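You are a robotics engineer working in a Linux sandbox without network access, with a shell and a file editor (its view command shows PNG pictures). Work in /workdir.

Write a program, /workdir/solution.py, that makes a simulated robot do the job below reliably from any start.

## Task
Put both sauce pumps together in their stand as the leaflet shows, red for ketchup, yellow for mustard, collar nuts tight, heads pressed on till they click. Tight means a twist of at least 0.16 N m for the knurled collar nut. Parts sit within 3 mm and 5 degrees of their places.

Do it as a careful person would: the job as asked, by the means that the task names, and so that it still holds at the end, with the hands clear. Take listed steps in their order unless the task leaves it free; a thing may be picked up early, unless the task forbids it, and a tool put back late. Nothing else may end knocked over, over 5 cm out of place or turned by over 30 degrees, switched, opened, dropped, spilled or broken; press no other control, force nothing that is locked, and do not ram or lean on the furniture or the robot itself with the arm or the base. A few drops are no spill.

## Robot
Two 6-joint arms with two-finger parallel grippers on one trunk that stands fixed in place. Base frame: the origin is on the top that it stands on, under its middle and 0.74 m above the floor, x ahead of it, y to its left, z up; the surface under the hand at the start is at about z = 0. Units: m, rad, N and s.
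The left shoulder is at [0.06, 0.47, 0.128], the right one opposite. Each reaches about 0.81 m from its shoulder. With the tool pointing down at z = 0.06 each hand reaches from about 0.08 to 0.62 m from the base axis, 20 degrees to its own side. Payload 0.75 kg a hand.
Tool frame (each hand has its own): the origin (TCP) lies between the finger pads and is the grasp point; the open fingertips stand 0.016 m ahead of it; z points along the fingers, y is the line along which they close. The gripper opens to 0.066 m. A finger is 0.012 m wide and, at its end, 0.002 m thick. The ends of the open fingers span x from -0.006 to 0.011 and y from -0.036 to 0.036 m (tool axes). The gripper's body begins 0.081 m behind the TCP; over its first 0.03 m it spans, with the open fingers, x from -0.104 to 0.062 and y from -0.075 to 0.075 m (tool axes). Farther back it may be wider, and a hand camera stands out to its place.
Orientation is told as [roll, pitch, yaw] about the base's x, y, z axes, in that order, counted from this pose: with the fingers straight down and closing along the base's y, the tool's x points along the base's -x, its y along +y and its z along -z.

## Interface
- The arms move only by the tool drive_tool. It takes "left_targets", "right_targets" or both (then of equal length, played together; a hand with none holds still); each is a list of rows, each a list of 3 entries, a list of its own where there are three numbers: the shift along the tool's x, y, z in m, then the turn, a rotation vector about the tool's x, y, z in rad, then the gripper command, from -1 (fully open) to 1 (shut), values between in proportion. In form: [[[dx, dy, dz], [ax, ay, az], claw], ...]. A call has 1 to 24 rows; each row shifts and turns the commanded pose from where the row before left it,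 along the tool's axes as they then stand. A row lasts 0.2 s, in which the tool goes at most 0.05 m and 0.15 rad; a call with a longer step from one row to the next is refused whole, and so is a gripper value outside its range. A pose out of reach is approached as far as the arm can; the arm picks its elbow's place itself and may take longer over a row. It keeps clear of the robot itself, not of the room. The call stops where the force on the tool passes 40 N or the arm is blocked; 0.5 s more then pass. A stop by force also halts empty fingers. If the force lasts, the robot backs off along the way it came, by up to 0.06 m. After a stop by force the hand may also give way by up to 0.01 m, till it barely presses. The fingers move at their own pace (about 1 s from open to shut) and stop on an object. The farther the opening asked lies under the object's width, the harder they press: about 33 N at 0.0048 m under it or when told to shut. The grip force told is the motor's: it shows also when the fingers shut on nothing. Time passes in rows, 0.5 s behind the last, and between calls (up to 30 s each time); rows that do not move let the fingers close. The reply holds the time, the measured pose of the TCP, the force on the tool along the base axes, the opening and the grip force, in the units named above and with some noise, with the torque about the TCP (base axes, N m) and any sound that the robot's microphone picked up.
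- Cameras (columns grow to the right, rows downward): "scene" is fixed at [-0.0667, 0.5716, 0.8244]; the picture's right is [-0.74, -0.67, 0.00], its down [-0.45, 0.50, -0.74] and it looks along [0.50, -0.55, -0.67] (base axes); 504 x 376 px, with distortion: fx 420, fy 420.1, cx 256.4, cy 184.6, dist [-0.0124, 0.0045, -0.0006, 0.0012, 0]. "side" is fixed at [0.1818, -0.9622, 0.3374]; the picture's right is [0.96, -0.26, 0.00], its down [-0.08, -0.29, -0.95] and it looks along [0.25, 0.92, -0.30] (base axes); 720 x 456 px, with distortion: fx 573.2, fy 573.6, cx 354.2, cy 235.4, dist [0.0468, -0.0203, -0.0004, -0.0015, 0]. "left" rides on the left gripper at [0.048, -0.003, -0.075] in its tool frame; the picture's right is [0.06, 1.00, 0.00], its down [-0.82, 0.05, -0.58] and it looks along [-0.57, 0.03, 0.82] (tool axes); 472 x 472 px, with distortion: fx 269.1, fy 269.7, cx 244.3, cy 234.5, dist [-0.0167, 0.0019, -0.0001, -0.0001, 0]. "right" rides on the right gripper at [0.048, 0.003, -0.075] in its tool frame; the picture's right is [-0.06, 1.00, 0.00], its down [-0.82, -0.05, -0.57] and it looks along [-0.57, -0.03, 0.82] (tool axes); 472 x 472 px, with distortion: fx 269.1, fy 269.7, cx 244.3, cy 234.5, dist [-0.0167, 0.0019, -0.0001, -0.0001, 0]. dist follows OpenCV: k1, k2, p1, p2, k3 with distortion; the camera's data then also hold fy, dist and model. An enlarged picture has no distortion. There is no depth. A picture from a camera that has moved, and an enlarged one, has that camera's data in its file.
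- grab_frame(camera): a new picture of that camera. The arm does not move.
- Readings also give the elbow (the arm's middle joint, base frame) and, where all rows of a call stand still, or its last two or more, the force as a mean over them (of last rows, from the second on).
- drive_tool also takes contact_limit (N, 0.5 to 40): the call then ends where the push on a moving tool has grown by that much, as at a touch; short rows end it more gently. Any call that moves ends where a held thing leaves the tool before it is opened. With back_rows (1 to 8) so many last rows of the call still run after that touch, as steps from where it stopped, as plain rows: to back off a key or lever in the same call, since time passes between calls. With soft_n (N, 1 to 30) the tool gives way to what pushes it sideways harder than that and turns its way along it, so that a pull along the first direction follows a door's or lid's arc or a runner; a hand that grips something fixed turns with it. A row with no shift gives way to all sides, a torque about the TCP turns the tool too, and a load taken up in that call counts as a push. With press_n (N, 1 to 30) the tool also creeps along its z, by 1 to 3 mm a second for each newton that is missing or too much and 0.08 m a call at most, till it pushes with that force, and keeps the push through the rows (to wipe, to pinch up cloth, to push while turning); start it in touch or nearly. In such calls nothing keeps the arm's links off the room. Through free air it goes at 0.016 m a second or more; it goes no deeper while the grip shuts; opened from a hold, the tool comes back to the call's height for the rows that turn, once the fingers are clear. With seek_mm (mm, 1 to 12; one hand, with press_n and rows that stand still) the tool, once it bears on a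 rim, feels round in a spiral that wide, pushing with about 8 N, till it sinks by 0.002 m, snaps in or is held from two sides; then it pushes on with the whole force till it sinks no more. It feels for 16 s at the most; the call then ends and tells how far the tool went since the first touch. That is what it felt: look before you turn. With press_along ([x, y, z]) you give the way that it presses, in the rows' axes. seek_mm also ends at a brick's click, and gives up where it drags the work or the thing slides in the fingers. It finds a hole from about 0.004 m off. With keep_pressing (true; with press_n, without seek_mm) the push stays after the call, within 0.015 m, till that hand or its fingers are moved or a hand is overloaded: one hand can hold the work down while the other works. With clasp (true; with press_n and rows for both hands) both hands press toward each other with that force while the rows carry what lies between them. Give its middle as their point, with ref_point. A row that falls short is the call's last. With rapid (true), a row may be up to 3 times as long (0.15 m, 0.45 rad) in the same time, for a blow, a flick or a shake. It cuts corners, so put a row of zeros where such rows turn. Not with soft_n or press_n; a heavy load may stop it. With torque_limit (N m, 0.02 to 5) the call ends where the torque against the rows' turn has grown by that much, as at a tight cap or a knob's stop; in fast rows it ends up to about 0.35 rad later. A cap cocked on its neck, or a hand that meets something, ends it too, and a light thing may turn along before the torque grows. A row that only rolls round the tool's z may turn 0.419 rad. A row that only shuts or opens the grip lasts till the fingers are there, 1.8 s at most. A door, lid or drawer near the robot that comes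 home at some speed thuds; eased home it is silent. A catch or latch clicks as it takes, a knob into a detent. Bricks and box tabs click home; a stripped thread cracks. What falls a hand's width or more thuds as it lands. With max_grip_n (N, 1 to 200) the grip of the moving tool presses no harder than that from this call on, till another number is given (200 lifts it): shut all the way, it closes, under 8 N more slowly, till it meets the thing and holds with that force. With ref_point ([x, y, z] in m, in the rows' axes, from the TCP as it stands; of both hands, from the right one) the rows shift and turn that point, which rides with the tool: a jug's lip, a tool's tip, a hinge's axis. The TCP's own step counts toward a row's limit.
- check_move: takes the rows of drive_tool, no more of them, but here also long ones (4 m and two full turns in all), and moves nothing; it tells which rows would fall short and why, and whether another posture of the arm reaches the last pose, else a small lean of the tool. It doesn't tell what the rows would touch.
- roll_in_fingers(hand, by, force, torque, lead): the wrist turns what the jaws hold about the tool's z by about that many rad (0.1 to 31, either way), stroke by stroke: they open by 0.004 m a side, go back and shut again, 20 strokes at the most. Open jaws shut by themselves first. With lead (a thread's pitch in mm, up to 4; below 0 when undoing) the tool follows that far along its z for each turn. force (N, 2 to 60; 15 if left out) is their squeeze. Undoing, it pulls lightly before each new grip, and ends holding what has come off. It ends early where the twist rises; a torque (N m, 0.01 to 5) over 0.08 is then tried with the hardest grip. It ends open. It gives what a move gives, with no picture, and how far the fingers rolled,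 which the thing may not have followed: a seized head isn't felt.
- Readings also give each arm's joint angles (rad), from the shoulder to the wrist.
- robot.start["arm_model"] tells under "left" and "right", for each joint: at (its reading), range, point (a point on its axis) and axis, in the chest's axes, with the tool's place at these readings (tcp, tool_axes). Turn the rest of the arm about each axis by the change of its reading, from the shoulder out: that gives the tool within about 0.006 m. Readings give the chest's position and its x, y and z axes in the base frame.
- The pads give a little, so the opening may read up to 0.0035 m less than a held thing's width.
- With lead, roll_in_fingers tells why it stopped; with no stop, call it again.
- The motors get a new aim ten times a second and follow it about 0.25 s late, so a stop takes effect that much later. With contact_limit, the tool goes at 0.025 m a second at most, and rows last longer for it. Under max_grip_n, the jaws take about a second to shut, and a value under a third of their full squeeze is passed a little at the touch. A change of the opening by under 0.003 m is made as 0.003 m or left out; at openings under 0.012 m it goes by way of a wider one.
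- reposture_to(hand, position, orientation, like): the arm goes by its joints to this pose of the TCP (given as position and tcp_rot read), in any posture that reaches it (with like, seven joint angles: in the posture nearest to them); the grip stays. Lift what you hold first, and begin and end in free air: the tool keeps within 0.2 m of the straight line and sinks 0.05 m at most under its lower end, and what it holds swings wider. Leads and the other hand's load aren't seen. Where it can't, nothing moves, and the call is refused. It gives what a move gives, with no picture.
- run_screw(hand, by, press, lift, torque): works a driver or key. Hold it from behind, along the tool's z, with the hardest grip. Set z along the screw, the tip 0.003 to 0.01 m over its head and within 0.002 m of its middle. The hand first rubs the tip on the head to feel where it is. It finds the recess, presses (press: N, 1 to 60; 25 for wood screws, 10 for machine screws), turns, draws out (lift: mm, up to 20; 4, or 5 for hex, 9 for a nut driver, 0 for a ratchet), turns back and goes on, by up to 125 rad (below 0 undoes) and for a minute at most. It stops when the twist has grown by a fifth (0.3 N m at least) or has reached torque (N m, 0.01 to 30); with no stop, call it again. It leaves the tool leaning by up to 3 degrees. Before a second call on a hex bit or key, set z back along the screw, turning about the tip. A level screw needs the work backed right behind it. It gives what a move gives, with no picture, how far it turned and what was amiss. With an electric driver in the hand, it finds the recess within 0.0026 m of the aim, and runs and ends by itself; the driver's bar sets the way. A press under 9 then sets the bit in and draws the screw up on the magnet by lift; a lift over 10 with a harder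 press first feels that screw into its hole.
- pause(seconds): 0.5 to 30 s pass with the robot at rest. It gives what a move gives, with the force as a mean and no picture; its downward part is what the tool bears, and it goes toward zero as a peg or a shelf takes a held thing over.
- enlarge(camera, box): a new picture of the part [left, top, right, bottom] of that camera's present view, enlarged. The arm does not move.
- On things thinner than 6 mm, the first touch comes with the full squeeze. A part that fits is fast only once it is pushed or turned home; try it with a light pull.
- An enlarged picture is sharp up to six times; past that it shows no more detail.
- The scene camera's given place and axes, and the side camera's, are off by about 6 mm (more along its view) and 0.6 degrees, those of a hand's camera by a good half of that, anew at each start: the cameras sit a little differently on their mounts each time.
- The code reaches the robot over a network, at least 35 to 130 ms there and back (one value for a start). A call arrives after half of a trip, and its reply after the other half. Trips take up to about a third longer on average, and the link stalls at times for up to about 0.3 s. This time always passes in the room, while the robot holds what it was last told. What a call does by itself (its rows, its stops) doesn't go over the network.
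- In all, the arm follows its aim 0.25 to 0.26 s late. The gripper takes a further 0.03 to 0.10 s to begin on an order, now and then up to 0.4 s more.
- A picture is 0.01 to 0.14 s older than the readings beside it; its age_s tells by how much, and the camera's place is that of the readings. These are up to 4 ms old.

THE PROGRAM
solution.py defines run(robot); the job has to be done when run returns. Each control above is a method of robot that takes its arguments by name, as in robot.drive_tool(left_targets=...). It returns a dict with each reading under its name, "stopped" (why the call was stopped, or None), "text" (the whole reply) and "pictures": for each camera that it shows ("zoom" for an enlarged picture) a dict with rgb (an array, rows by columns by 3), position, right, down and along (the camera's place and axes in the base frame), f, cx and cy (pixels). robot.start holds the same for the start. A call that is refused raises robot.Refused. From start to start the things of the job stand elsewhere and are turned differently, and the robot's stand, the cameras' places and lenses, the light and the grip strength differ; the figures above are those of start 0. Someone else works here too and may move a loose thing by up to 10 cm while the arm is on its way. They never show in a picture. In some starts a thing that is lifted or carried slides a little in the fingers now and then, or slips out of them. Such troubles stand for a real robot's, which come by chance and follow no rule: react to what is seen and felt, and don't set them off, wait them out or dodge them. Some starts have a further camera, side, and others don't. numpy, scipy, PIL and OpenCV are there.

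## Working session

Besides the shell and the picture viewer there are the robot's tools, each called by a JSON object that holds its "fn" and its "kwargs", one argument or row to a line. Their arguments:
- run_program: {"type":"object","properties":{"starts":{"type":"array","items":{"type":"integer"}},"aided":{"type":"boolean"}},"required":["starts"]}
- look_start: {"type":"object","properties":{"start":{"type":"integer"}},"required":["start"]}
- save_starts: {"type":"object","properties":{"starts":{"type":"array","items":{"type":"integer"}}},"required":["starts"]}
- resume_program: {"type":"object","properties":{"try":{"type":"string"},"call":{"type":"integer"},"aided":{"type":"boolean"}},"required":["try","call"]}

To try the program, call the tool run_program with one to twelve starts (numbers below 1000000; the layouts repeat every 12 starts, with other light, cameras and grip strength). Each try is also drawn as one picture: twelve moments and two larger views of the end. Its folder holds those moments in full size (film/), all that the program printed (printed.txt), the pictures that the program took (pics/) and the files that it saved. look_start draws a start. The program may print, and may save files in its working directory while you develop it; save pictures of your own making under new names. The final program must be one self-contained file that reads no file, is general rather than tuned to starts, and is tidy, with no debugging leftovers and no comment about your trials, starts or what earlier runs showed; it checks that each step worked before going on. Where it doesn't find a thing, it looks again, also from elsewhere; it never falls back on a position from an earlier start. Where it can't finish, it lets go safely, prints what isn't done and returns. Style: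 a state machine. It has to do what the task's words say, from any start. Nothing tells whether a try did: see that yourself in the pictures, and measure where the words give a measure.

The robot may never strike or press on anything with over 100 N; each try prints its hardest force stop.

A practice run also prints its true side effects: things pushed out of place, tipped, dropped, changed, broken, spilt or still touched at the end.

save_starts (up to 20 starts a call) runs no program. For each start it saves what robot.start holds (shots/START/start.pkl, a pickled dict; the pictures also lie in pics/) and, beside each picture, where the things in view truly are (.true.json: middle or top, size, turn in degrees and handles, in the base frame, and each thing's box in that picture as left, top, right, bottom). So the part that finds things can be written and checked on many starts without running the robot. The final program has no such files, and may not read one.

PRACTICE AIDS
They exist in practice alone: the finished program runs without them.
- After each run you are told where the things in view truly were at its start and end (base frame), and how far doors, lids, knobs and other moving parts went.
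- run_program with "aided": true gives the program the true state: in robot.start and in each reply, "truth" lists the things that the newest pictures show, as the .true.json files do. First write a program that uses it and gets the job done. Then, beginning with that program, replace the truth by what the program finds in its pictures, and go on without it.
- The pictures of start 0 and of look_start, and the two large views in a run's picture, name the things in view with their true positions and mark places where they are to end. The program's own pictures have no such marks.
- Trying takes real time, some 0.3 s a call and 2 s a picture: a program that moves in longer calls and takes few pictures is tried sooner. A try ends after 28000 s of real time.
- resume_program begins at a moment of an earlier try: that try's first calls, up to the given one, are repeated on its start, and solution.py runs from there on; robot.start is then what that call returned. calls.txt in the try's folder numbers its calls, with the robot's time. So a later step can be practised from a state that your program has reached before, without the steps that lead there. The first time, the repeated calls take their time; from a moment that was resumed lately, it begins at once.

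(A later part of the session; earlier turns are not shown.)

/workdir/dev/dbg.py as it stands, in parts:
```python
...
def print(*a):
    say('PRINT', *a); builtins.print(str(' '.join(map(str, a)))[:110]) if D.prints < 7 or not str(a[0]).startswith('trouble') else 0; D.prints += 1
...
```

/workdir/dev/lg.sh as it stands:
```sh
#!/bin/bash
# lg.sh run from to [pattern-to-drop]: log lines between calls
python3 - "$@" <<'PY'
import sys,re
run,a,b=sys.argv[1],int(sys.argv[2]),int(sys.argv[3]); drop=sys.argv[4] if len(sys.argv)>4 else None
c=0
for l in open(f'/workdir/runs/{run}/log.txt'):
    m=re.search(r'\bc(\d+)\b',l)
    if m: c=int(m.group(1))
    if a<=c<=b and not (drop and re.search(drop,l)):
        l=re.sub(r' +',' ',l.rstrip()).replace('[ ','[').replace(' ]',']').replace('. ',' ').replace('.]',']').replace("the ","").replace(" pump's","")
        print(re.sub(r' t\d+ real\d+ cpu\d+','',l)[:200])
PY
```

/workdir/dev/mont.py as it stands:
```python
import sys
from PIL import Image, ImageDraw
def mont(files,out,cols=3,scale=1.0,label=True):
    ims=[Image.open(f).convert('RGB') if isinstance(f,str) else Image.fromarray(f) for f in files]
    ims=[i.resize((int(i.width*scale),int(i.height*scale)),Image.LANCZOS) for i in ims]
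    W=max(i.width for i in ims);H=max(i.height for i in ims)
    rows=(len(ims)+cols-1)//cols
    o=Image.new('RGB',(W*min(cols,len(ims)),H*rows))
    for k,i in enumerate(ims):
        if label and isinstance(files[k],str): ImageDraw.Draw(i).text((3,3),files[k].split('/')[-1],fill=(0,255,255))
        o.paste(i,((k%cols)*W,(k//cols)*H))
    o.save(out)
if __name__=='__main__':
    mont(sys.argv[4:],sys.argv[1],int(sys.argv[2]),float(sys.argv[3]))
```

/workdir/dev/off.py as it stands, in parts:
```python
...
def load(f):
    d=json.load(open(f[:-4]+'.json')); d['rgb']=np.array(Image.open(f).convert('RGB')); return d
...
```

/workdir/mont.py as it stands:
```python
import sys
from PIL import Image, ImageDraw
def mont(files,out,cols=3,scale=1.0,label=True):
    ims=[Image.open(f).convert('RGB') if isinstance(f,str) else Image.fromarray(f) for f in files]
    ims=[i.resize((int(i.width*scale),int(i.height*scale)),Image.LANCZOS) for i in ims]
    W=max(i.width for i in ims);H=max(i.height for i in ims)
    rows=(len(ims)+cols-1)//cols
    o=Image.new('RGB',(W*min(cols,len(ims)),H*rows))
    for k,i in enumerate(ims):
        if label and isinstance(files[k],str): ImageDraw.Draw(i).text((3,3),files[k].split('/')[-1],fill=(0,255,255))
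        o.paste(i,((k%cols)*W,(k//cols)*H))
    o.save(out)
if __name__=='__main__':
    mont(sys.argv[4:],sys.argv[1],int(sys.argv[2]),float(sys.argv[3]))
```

View /workdir/v/a.png

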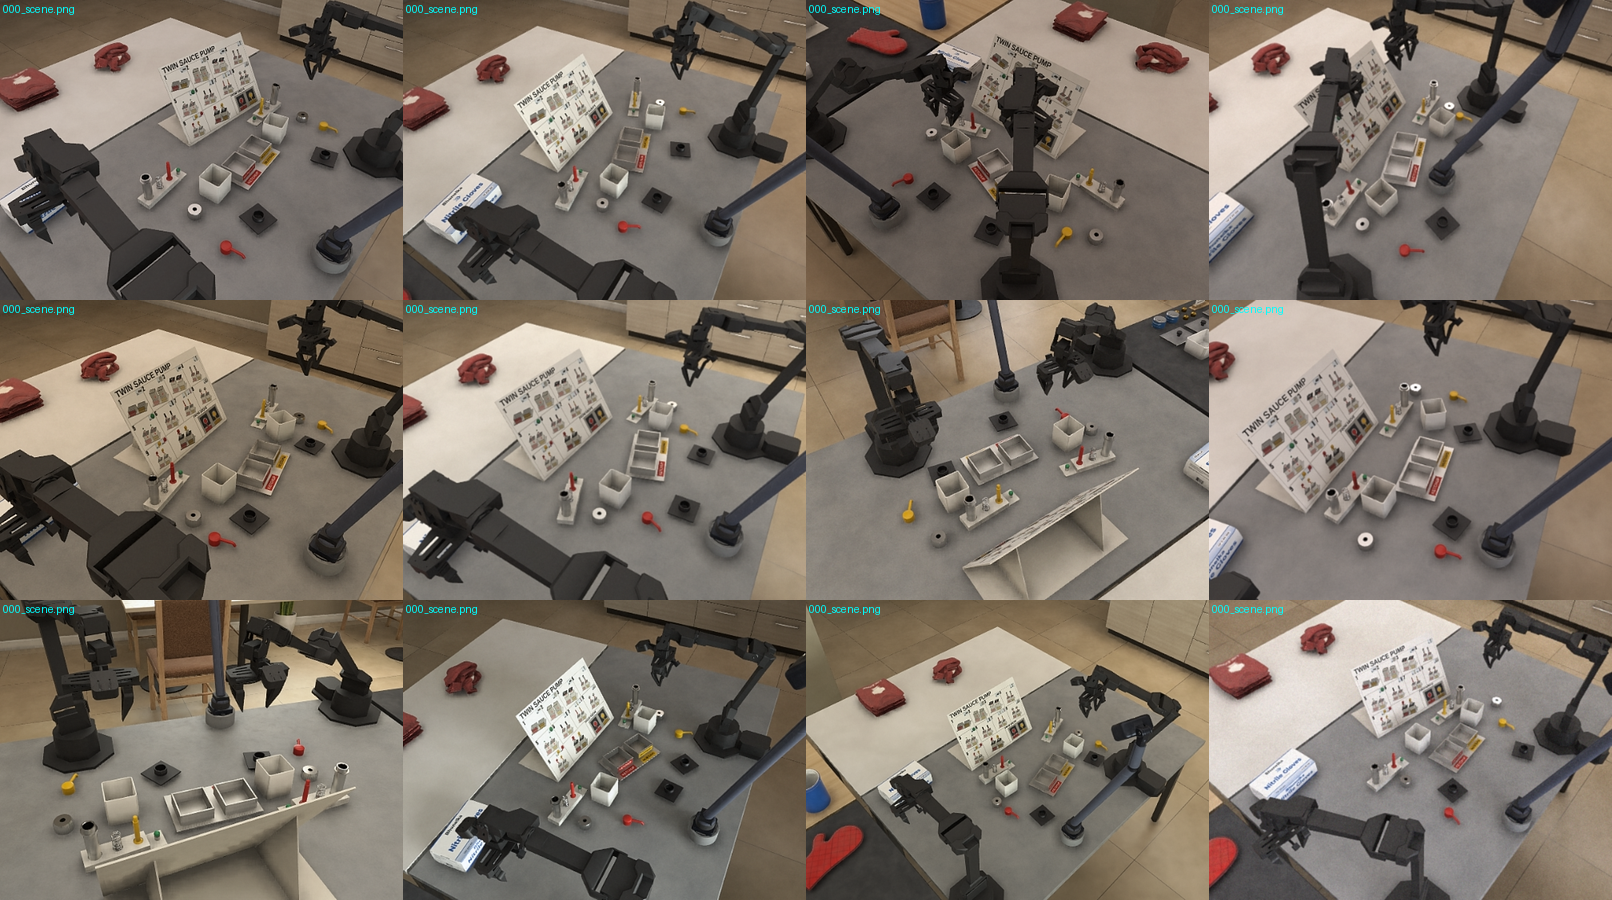

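View /workdir/v/b.png

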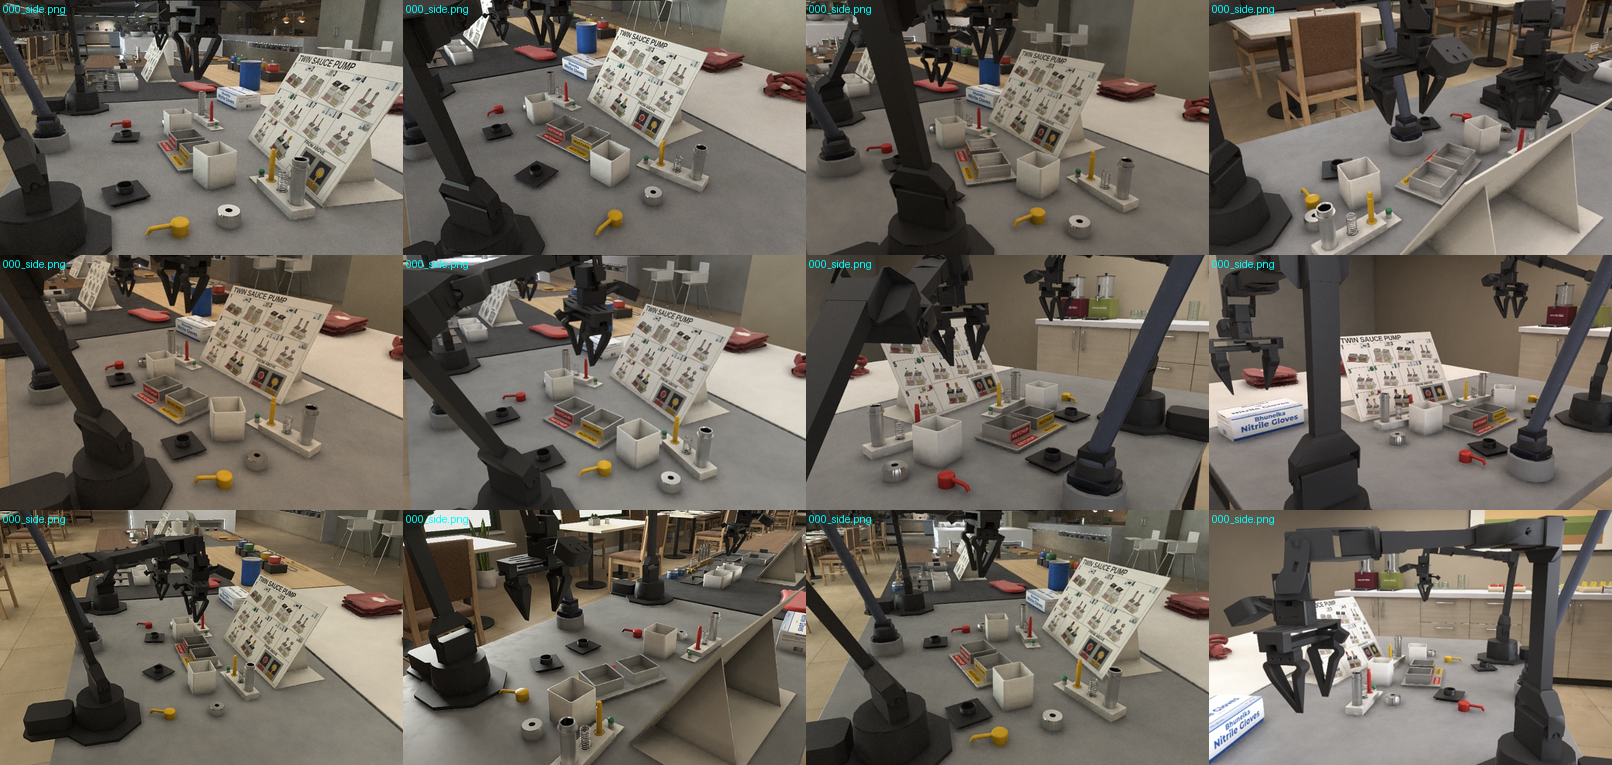

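```bash
cd /workdir && dev/lg.sh 019_start2 155 200 | cut -c1-170; for i in 0 1 2 3 4 5; do echo "start $i: $(grep -c enlarge runs/019_start$i/calls.txt) pics; $(tail -1 runs/019_start$i/log.txt)"; done; tail -3 runs/019_start2/calls.txt | cut -c1-200
```

```text
 c156 r drive3 [-0 0 40] miss [0 0.1 -1.2] F [-0.1 0.5 -4] w 46.8
STATE verify c156 red lid
 fit c157 r x2.0 -stand n69 q0.73 b3 s0.9 [-0 0.3 -0.4 0.1 -0.1 0.1]
 fit c157 r x2.0 -stand n69 q0.75 b32 s0.7 [-0 0.4 -0.5 0.1 -0.1 0.2]
 fit c157 r x2.0 rjar unseen
 fit c157 r x2.0 rlid n148 q0.83 b5 s2.2 [-1.5 1.4 -0.4 0.1 -0.3 0.1]
 RESULT red lid [-0.5 1.3 73.2] lean 0.2
 TRUTH jar lid [358 -139 96] yaw -109.0 tilt 0 | mine [355.8 -138.4 81.7] yaw -108.7 lean 0.1 stand [-109.0]
STATE choose c157
STATE reach c157 yellow lid right tilt 0 az 60 -> yellow jar
 c159 r drive1 [-200.9 -153.6 -3.8] miss [0 0.2 -1] F [2.2 4.2 1.3] w 55.8
 fit c160 r x1.0 -stand n189 q0.89 b1 s1.3 [-1 0.8 0.6 -0 -0.1 0]
 fit c160 r x1.0 ylid n160 q0.94 b1 s1.4 [0.9 0.1 -0.9 0 0 -0.1]
 fit c161 r x2.6 ylid n160 q0.98 b1 s1.3 [0.1 0.3 -0.4 0.1 0 -0.1]
 c162 r drive1 [-0.6 0.5 -80.6] miss [-0.1 0.4 0.3] F [0.7 0.6 2.8] w 55.8
 fit c163 r x1.8 ylid n154 q0.93 b3 s0.9 [-0.2 0.3 -0.7 0 -0 -0]
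 c164 r drive2 [-0 -0.5 -17.9] miss [0.2 0.6 0] F [0 0.8 3.7] w 55.8
 fit c165 r x1.7 ylid n145 q0.96 b2 s1.0 [-0.3 0.3 -0.5 0 -0.1 -0]
 c166 r drive2 [-0.1 -0.7 -16.7] miss [-0.5 -0.4 -0] F [0.9 0.9 2.6] w 55.8
 fit c167 r x1.6 ylid n136 q0.97 b3 s0.4 [-0.1 0.1 -0.2 0 -0 0]
STATE grasp c167 yellow lid
 c169 r drive3 [0.1 -0 40.2] miss [-1.6 -2.5 -0.6] F [-0.7 0.7 -5.6] w 35.2
 fit c170 r x1.5 ylid n129 q0.95 b7 s0.3 [-0 0 -0.3 -0.1 -0.4 0]
STATE carry c170 yellow lid inhand [-1.2 -0 -1 0.3 -0.4 0.2] lean 0.2 miss [-167.2 -49.8 -41.5] tilt 1
 NOTE c171 ['stopped in row 6 (right hand): held thing left tool; commanded pose is now measured one']
PRINT trouble: right arm was stopped: stopped in row 6 (right hand): held thing left tool; commanded pose is now measured one
STATE recover c171 yellow lid
 c174 r drive2 [-0 0 30] miss [-1.2 -1.6 1.2] F [0.7 0.3 -4.2] w 55.6
STATE search c175 yellow lid
 c176 r drive1 [-21.9 -0.2 53.4] miss [1.9 -0.3 0] F [1.3 -0.1 -3.8] w 65.6
 c178 r drive1 [4.2 -13.5 0.1] miss [-0.2 -1.1 0.9] F [3.2 3.3 2.9] w 65.6
 recheck yellow lid 2 True [194.2 -261.6 0] yaw -83 lean 0 cpu 0.1
STATE choose c179
STATE reach c179 yellow lid right tilt 0 az 37 -> yellow jar
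 c181 r drive1 [-11.1 5.3 -108.6] miss [-0.2 1.7 1] F [1.1 -0.2 3.7] w 55.8
 fit c182 r x1.0 -stand n221 q0.86 b1 s0.8 [-0.3 0.2 0.4 -0.1 -0.1 -0]
 fit c182 r x1.0 ylid n160 q0.94 b1 s1.6 [-0.1 0.4 -1.4 -0.1 -0.1 -0]
 fit c183 r x2.7 ylid n160 q0.91 b1 s4.2 [0.1 1 -1.2 -0.6 -0.3 -0.2]
 c184 r drive2 [-0.6 -1.5 -82.4] miss [-0.7 1.6 0.1] F [-0.8 0.1 2.3] w 55.8
 fit c185 r x1.9 ylid n153 q0.88 b3 s3.9 [-0.4 0.9 -1.1 -0.7 -0.3 -0.2]
 c186 r drive2 [0.9 -2 -17.1] miss [0.2 0.5 1.1] F [0.6 0.5 1.7] w 55.8
 fit c187 r x1.7 ylid n145 q0.89 b2 s3.1 [-0.4 0.2 -0.8 -0.5 -0.2 -0.1]
 c188 r drive2 [-0.3 -0.9 -17.5] miss [0.2 0.7 0.9] F [1.3 1 3.7] w 55.8
 fit c189 r x1.6 ylid n140 q0.85 b3 s2.7 [-0.2 0.5 -0.4 -0.5 -0.2 -0.1]
STATE grasp c189 yellow lid
 c191 r drive3 [-0 -0.1 40.4] miss [-0.5 -0.8 -2.4] F [1 1.1 -5.3] w 34.8
 fit c192 r x1.5 ylid n130 q0.92 b7 s0.5 [0 -0.1 -0.5 -0.5 -0.4 0.3]
STATE carry c192 yellow lid inhand [-0.3 0 -0.9 0.2 -0.4 0.5] lean 1.5 miss [-125.8 -17.8 -42.7] tilt 1
 c193 r drive2 [156.3 23.5 90.2] miss [-0.7 -0.2 1.2] F [-5.3 -4.7 -2.3] w 34.8
 fit c194 r x1.0 -stand n70 q0.82 b2 s0.8 [0.3 0.4 -0.3 -0 0.1 0.1]
 fit c195 r x1.5 -stand n51 q0.80 b1 s0.7 [0.1 0 0.2 -0 -0.1 0]
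 fit c195 r x1.5 yjar n54 q0.72 b2 s1.1 [-0.1 0.2 -0.6 -0.1 0 0.1]
 fit c195 r x1.5 ylid n130 q0.86 b4 s0.1 [-0 0 -0.1 0.1 -0.1 -0]
STATE line_up c195 yellow lid inhand [-0.3 0 -0.9 0.3 -0.3 0.5] lean 0.3 miss [28.9 6 48.4] tilt 1
 c196 r drive3 [-28.9 -5.9 -31.2] miss [0.3 -0.7 0.1] F [6.2 5 0.4] w 34.8
 fit c197 r x1.5 -stand n84 q0.76 b2 s1.7 [0.7 0 0.8 -0.2 -0.1 0]
 fit c197 r x1.5 -stand n84 q0.77 b30 s1.4 [0.9 -0 1 -0.2 -0.1 0]
 fit c197 r x1.5 yjar unseen
 fit c197 r x1.5 ylid n129 q0.91 b4 s0.2 [0 -0 -0.1 0 0.1 0.1]
 c198 r drive1 [-0 1.4 -7.9] miss [-0.4 0.1 0.9] F [0.7 0.7 4.3] w 34.8
 fit c199 r x1.5 -stand n93 q0.75 b2 s1.8 [-0.6 0.5 -0.8 -0.1 -0.2 -0]
 fit c199 r x1.5 -stand n93 q0.74 b30 s1.2 [-0.6 0.4 -0.7 -0.1 -0.1 -0]
 fit c199 r x1.5 yjar unseen
 fit c199 r x1.5 ylid n129 q0.89 b4 s0.2 [-0 0 0.1 -0.1 0 -0.1]
STATE lower c199 yellow lid inhand [-0.3 0 -0.9 0.2 -0.4 0.5] lean 0.4 miss [0.1 0.6 10.3] tilt 0
 c200 r drive1 [0.1 -0.4 -3] miss [-0.4 0.5 -1.7] F [0 0.5 2.2] w 34.8
start 0: 217 pics; END c663 t904 real1369
start 1: 162 pics; END c501 t844 real1035
start 2: 207 pics; END c572 t731 real1045
start 3: 108 pics; END c344 t421 real672
start 4: 219 pics; END c684 t845 real1703
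start 5: 122 pics; END c291 t456 real716
570 727.9 s drive_tool
571 729.2 s drive_tool
572 731.4 s drive_tool
```

```bash
cd /workdir && dev/lg.sh 019_start2 468 492 | cut -c1-170; echo; dev/lg.sh 019_start0 590 602 | cut -c1-170; echo;  dev/lg.sh 019_start4 604 614 | cut -c1-170
```

```text
 c468 r drive1 [-4.2 1.3 -21.1] miss [0.8 -0.2 1.6] F [0.9 1.5 3.2] w 31.8
 fit c469 r x3.0 rrack n34 q0.87 b3 s0.7 [0.2 0.3 0.1 0 0 -0]
 fit c469 r x3.0 rpiston n100 q0.85 b2 s1.9 [-0.2 0.6 -1.4 0 -0 0]
 c470 r drive2 [-1.1 -0.2 -16.2] miss [-0.3 -0.9 -0.5] F [2.2 2.1 2.5] w 31.8
 fit c471 r x2.8 rrack n37 q0.85 b3 s0.3 [0 -0.1 -0 0 0 -0]
 fit c471 r x2.8 rpiston n100 q0.85 b2 s1.4 [-0.1 0.1 -0.8 0 -0 -0]
 c472 r drive3 [0.1 0.4 -32.5] miss [0.1 0.4 1.7] F [1.7 2.2 2.1] w 31.8
 fit c473 r x2.3 rrack n39 q0.86 b3 s0.5 [-0.2 0.1 0.1 0 0 0]
 fit c473 r x2.3 rpiston n100 q0.88 b2 s1.3 [-0.1 -0.1 -0.5 -0 -0 -0]
STATE grasp c473 red piston
 c475 r drive3 [-0 -0.1 40.1] miss [-0.2 -0.2 -3.2] F [0.4 0.4 -4.5] w 10.8
 fit c476 r x2.1 rpiston n100 q0.84 b14 s0.7 [0 0.1 0.8 0.1 -0 -0.1]
STATE carry c476 red piston inhand [-0.3 -0 -0.7 0.1 0.2 -0.1] lean 0.7 miss [89 175 -36.8] tilt 29
 c477 r drive2 [-67.3 -155.8 120.5] miss [0.3 -0.3 -2.7] F [5.2 6.6 2] w 10.8
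 fit c478 r x1.0 -stand unseen
 fit c478 r x1.0 rrack n137 q0.94 b1 s1.0 [0.1 -0.2 -0.4 -0 -0.4 0.2]
 fit c479 r x2.2 -stand unseen
 fit c479 r x2.2 rjar unseen
 fit c479 r x2.2 rlid unseen
 fit c479 r x2.2 rbarrel unseen
 fit c479 r x2.2 rpiston n93 q0.83 b9 s0.2 [0.1 -0 0.1 -0 0 0.1]
PRINT trouble: stand is not where it was
STATE recover c479 red piston
 c481 r drive2 [-0.1 0 30] miss [-0.5 -1.4 1.1] F [-1.4 -2.1 -3.8] w 10.8
STATE search c481 red piston
 c482 r drive1 [-70.3 -65.4 -12.3] miss [-0.4 0.6 -1.4] F [-3.9 -3.8 -5] w 10.8
 c484 r drive1 [4.6 -14.9 1.5] miss [-2.4 1.1 -0.7] F [5.5 5.7 4.4] w 10.8
 recheck stand 2 True [328.7 -189.3 -0.3] yaw -109 lean 0 cpu 0.0
STATE carry c485 red piston inhand [-0.3 0 -0.7 0 0.1 -0] lean 30.4 miss [-63.3 -95.4 107.8] tilt 0
 c486 r drive1 [69.2 80.6 -15.9] miss [1.8 -1.1 1.4] F [0.3 1.1 3.3] w 10.8
 fit c487 r x1.0 -stand unseen
 fit c487 r x1.0 rrack n141 q0.93 b1 s0.5 [0.3 -0.2 -0.3 0 -0 0.1]
 fit c488 r x2.2 -stand unseen
 fit c488 r x2.2 rjar unseen
 fit c488 r x2.2 rlid unseen
 fit c488 r x2.2 rbarrel unseen
 fit c488 r x2.2 rpiston n93 q0.84 b9 s0.2 [0 -0.1 0.1 0.1 -0 0]
PRINT trouble: stand is not where it was
STATE recover c488 red piston
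 c490 r drive2 [-0.1 0 30] miss [-0.7 1.3 -2.6] F [-3.5 -4 -4.4] w 10.8
STATE search c490 red piston
 c491 r drive1 [-72.2 -67.7 -12.3] miss [1.1 0.5 1.8] F [-3.9 -5.1 -4.5] w 10.8

 c590 l drive1 [-0.5 0.6 -2.9] miss [-0.1 0.5 -4.9] F [7.6 -13.2 2.4] w 10.7
 c591 l drive1 [0.1 -0.2 1.7] miss [-0.5 0.6 -4.1] F [2.2 -4.5 -1.4] w 10.7
 c592 l drive1 [0.7 -1 1.1] miss [0.7 -0.9 -0.7] F [2.4 -4.7 -0.2] w 10.7
 c593 l drive1 [-0.7 0.9 -2.3] miss [0.2 0.8 -1.2] F [3.9 -6.7 0] w 10.7
 c594 l drive1 [-0.5 -0.7 -11.1] miss [1.6 -0.6 8] F [-0.2 -0.7 5.6] w 10.5
 c595 l drive1 [0 -0.1 0] miss [-0.1 -0.2 0.1] F [3.6 -6.8 4] w 10.7
 fit c596 l x1.7 -stand n65 q0.87 b3 s0.7 [0.4 -0 -0.4 0 0.2 -0.1]
 fit c596 l x1.7 rjar unseen
 fit c596 l x1.7 rlid n75 q0.85 b5 s0.8 [0.4 0.1 0.7 -0.2 -0 -0.1]
 fit c596 l x1.7 rbarrel n81 q0.82 b4 s1.8 [0.2 -0.2 -0.5 -0.7 -0.1 -0.1]
 fit c596 l x1.7 rpiston n86 q0.43 b6 s1.2 [0.2 0.4 -0.8 0.4 -1.6 0.7]
 fit c596 l x1.7 rpiston n86 q0.76 b28 s2.7 [0.7 -2.2 -9.2 8.1 -0.9 0.7]
PRINT trouble: red piston stays too high
STATE recover c596 red piston
 c598 l drive2 [0.1 -0.2 30] miss [-0.2 0.3 0.2] F [-6.2 11.6 -5.3] w 10.7
STATE carry c598 red piston inhand [10.2 0.4 -10.6 -0 12.9 0.2] lean 6.4 miss [-0.8 1.2 67.7] tilt 37
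 c599 l drive2 [2.4 -23.7 0.7] miss [2.9 1.6 4.7] F [-7.4 9.6 -3.6] w 10.5
 fit c600 l x1.0 -stand n21 q0.85 b1 s0.9 [-1 -0.3 0.3 0 -0.1 -0.1]
 fit c601 l x2.1 -stand unseen
 fit c601 l x2.1 rjar unseen
 fit c601 l x2.1 rlid unseen
 fit c601 l x2.1 rbarrel unseen
 fit c601 l x2.1 rpiston n92 q0.84 b7 s1.4 [-0.1 0.3 0.8 -1 -1.9 0.6]
PRINT trouble: stand is not where it was
STATE recover c601 red piston

 c604 r drive1 [-0.1 -0.6 -4.3] miss [0.3 0.6 1.4] F [-1.6 0.4 3] w 10.5
 c605 r drive1 [-0.5 -0.9 -12] miss [0.4 0.7 1.9] F [-1 -1.7 2.8] w 10.5
 c606 r drive1 [-0.6 -0.9 -12.5] miss [1.2 0.6 4.8] F [-1.3 -0.8 6.9] w 10.5
 c607 r drive1 [0 0 0] miss [0.1 -0.1 0.1] F [0.5 1 3.7] w 10.5
 fit c608 r x1.9 -stand unseen
 fit c608 r x1.9 yjar unseen
 fit c608 r x1.9 ylid n65 q0.92 b7 s1.1 [-0.4 1 0.4 0 -0.1 0.1]
 fit c608 r x1.9 ybarrel n95 q0.90 b5 s0.5 [-0.3 0.2 -0.3 -0.1 -0 -0]
 fit c608 r x1.9 ypiston n53 q0.91 b8 s0.6 [0.1 0 -0.4 0.2 -1.1 0.5]
PRINT trouble: yellow piston stays too high
STATE recover c608 yellow piston
 c610 r drive2 [0.1 0.1 30.3] miss [1 0.6 -0.6] F [0.8 0.3 -5.9] w 10.5
STATE carry c610 yellow piston inhand [34.8 0.8 -13.6 -0.7 35.4 -0] lean 0.6 miss [1.5 0.9 48.3] tilt 36
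 c611 r drive1 [21.4 20.2 35.5] miss [-0.8 -1.1 2.1] F [-4.5 -4.1 -5] w 10.5
 fit c612 r x1.0 -stand unseen
 fit c613 r x2.1 -stand unseen
 fit c613 r x2.1 yjar unseen
 fit c613 r x2.1 ylid unseen
 fit c613 r x2.1 ybarrel unseen
 fit c613 r x2.1 ypiston n83 q0.41 b7 s1.5 [-0.4 0.6 -0.4 -0.2 -2.1 0.4]
 fit c613 r x2.1 ypiston n83 q0.55 b36 s1.9 [1 -0.8 4.8 8.8 -0.3 0.1]
PRINT trouble: stand is not where it was
STATE recover c613 yellow piston
```

```bash
cd /workdir && cat dev/dry.py dev/off.py build.sh
cp -r src /workdir/dev/src_019; ls runs/019_start4/pics | head -5; python3 -c "
import json;print(json.load(open('runs/019_start4/pics/'+sorted(__import__('os').listdir('runs/019_start4/pics'))[200])))" | cut -c1-600
```

```text
# dry run of the state machine with an ideal robot and no vision
exec(open('/workdir/dev/off.py').read())
class Ideal(Fake):
    Refused=KeyError
    def drive_tool(s,**k): return {}
    def roll_in_fingers(s,**k): return {}
def call(self,rows,**o):
    for r in rows: assert norm(r[0])<.0501 and norm(r[1])<.1501,r
    Ideal.rows+=len(rows); self.opening=(1-self.claw)/2*self.OPEN if self.claw<1 else self.opening
def drive(self,path,pace=.02,learn=0):
    for q in path: self.call(self.rows_to(q,pace)); self.stand_at(q)
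Arm.call=call; Arm.drive=drive; Arm.picture=lambda s,b=None:None
Arm.lower=lambda s,goal,*a:s.move(goal,1e-4)
Arm.roll=lambda s,a,t:(20,True)
def push(s,f): s.heard='snap'; return 5
Arm.push=push
_shut=Arm.shut
def shut(s,f): _shut(s,f); s.opening=HANDLING[job.part.kind].width*MM
Arm.shut=shut
Eyes.look=lambda s,arm,things,frame=None:{t:.9 for t in things}
Eyes.calibrate=lambda *a:True
def find(s,thing,shots,near=None):
    p=[p for k,c,p in LAY if k==thing.kind and c==thing.colour][0]; thing.settle(None,p,on_table(.001,.01)); s.eyes.things+=thing.family(); return True
Finder.find=find
_r=Job.reach
def reach(s):
    OUT.append('%s%s:%s%.0f%s'%(s.part.colour[0],s.part.kind[:3],s.arm.side[0].upper(),math.acos(np.clip(-s.over_part()[2,2],-1,1))/DEG,'' if s.place.guide else '>%s'%np.round(s.place.mouth[:2,3]*100).astype(int))); return _r(s)
Job.reach=reach
_fa=Planner.from_above
def fa(s,*a):
    r=_fa(s,*a); OUT.append('(%s%.0f)'%(r[0].side[0].upper(),math.acos(np.clip(-r[1][2,2],-1,1))/DEG)); return r
Planner.from_above=fa
for n in map(int,sys.argv[1].split(',')):
    LAY=pickle.load(open(f'/workdir/dev/lay{n}.pkl','rb')); OUT=[]; Ideal.rows=0; t0=time.process_time()
    job=Job(Ideal(n)); job.run(job.survey); print(n,'cpu %.0f rows %d'%(time.process_time()-t0,Ideal.rows),' '.join(OUT),flush=True)
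import glob,json,pickle,sys,os,time
sys.path.insert(0,'/workdir')
exec('\n\n'.join(open(f).read() for f in sorted(glob.glob('/workdir/src/*.py'))))
from PIL import Image
from mont import mont
np.set_printoptions(precision=1,suppress=True,linewidth=200)
U6 = np.r_[[1000] * 3, [1 / DEG] * 3]
def load(f):
    d=json.load(open(f[:-4]+'.json')); d['rgb']=np.array(Image.open(f).convert('RGB')); return d
class Fake:
    def __init__(s,n): s.start=pickle.load(open(f'/workdir/shots/{n}/start.pkl','rb'))
def show(arm,pic):
    reading=picture_pose(pic)@inv(arm.mount); arm.place(arm.chain.inverse(reading),reading); return View(pic)
def scene0(atlas):
    things=[]
    def add(kind, name, parent, local, cov): things.append(Thing(atlas, kind, name, parent, local, cov)); return things[-1]
    r = math.radians; c = on_table(1 * MM, 1 * DEG)
    add('stand', 'stand', None, flat(.375, -.144, 0, r(-85)), c)
    add('jar', 'jar L', None, flat(.378, .032, 0, r(-84)), c); add('jar', 'jar R', None, flat(.391, -.323, 0, r(-77)), c)
    add('lid', 'lid L', None, flat(.213, .03, 0, r(-100)), c); add('lid', 'lid R', None, flat(.191, -.341, 0, r(-76)), c)
    add('nut', 'nut L', None, flat(.366, .139), c); add('nut', 'nut R', None, flat(.365, -.489), c)
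    add('head', 'head L', None, flat(.2, .165, 0, r(-80)) @ flat(0, .0215), c)
    for n, f in (('L', flat(.508, .196, 0, r(-85))), ('R', flat(.502, -.486, 0, r(91)))):
        rack = add('rack', 'rack ' + n, None, f @ flat(.066), c)
        for k, x, z in (('barrel', -66, 5), ('spring', -16, 5), ('piston', 30, 5), ('ball', 74, 15)): add(k, k + ' ' + n, rack, flat(x * MM, 0, z * MM), loose(.5 * MM, 1 * DEG))
    return things
#!/bin/bash
cd /workdir
python3 - "$@" <<'PY'
import sys,glob
parts=[open(f).read().strip('\n') for f in sorted(glob.glob('src/*.py'))+sys.argv[1:]]
open('solution.py','w').write('\n\n\n'.join(parts)+'\n')
PY
python3 -m py_compile solution.py
000_left.json
000_left.png
000_right.json
000_right.png
000_scene.json
{'position': [0.284, -0.1801, 0.243], 'right': [-0.9271, 0.3729, -0.0394], 'down': [0.2796, 0.7576, 0.5898], 'along': [0.2498, 0.5358, -0.8065], 'f': 1071.0, 'cx': 205.0, 'cy': 529.1, 'age_s': 0.013}
```

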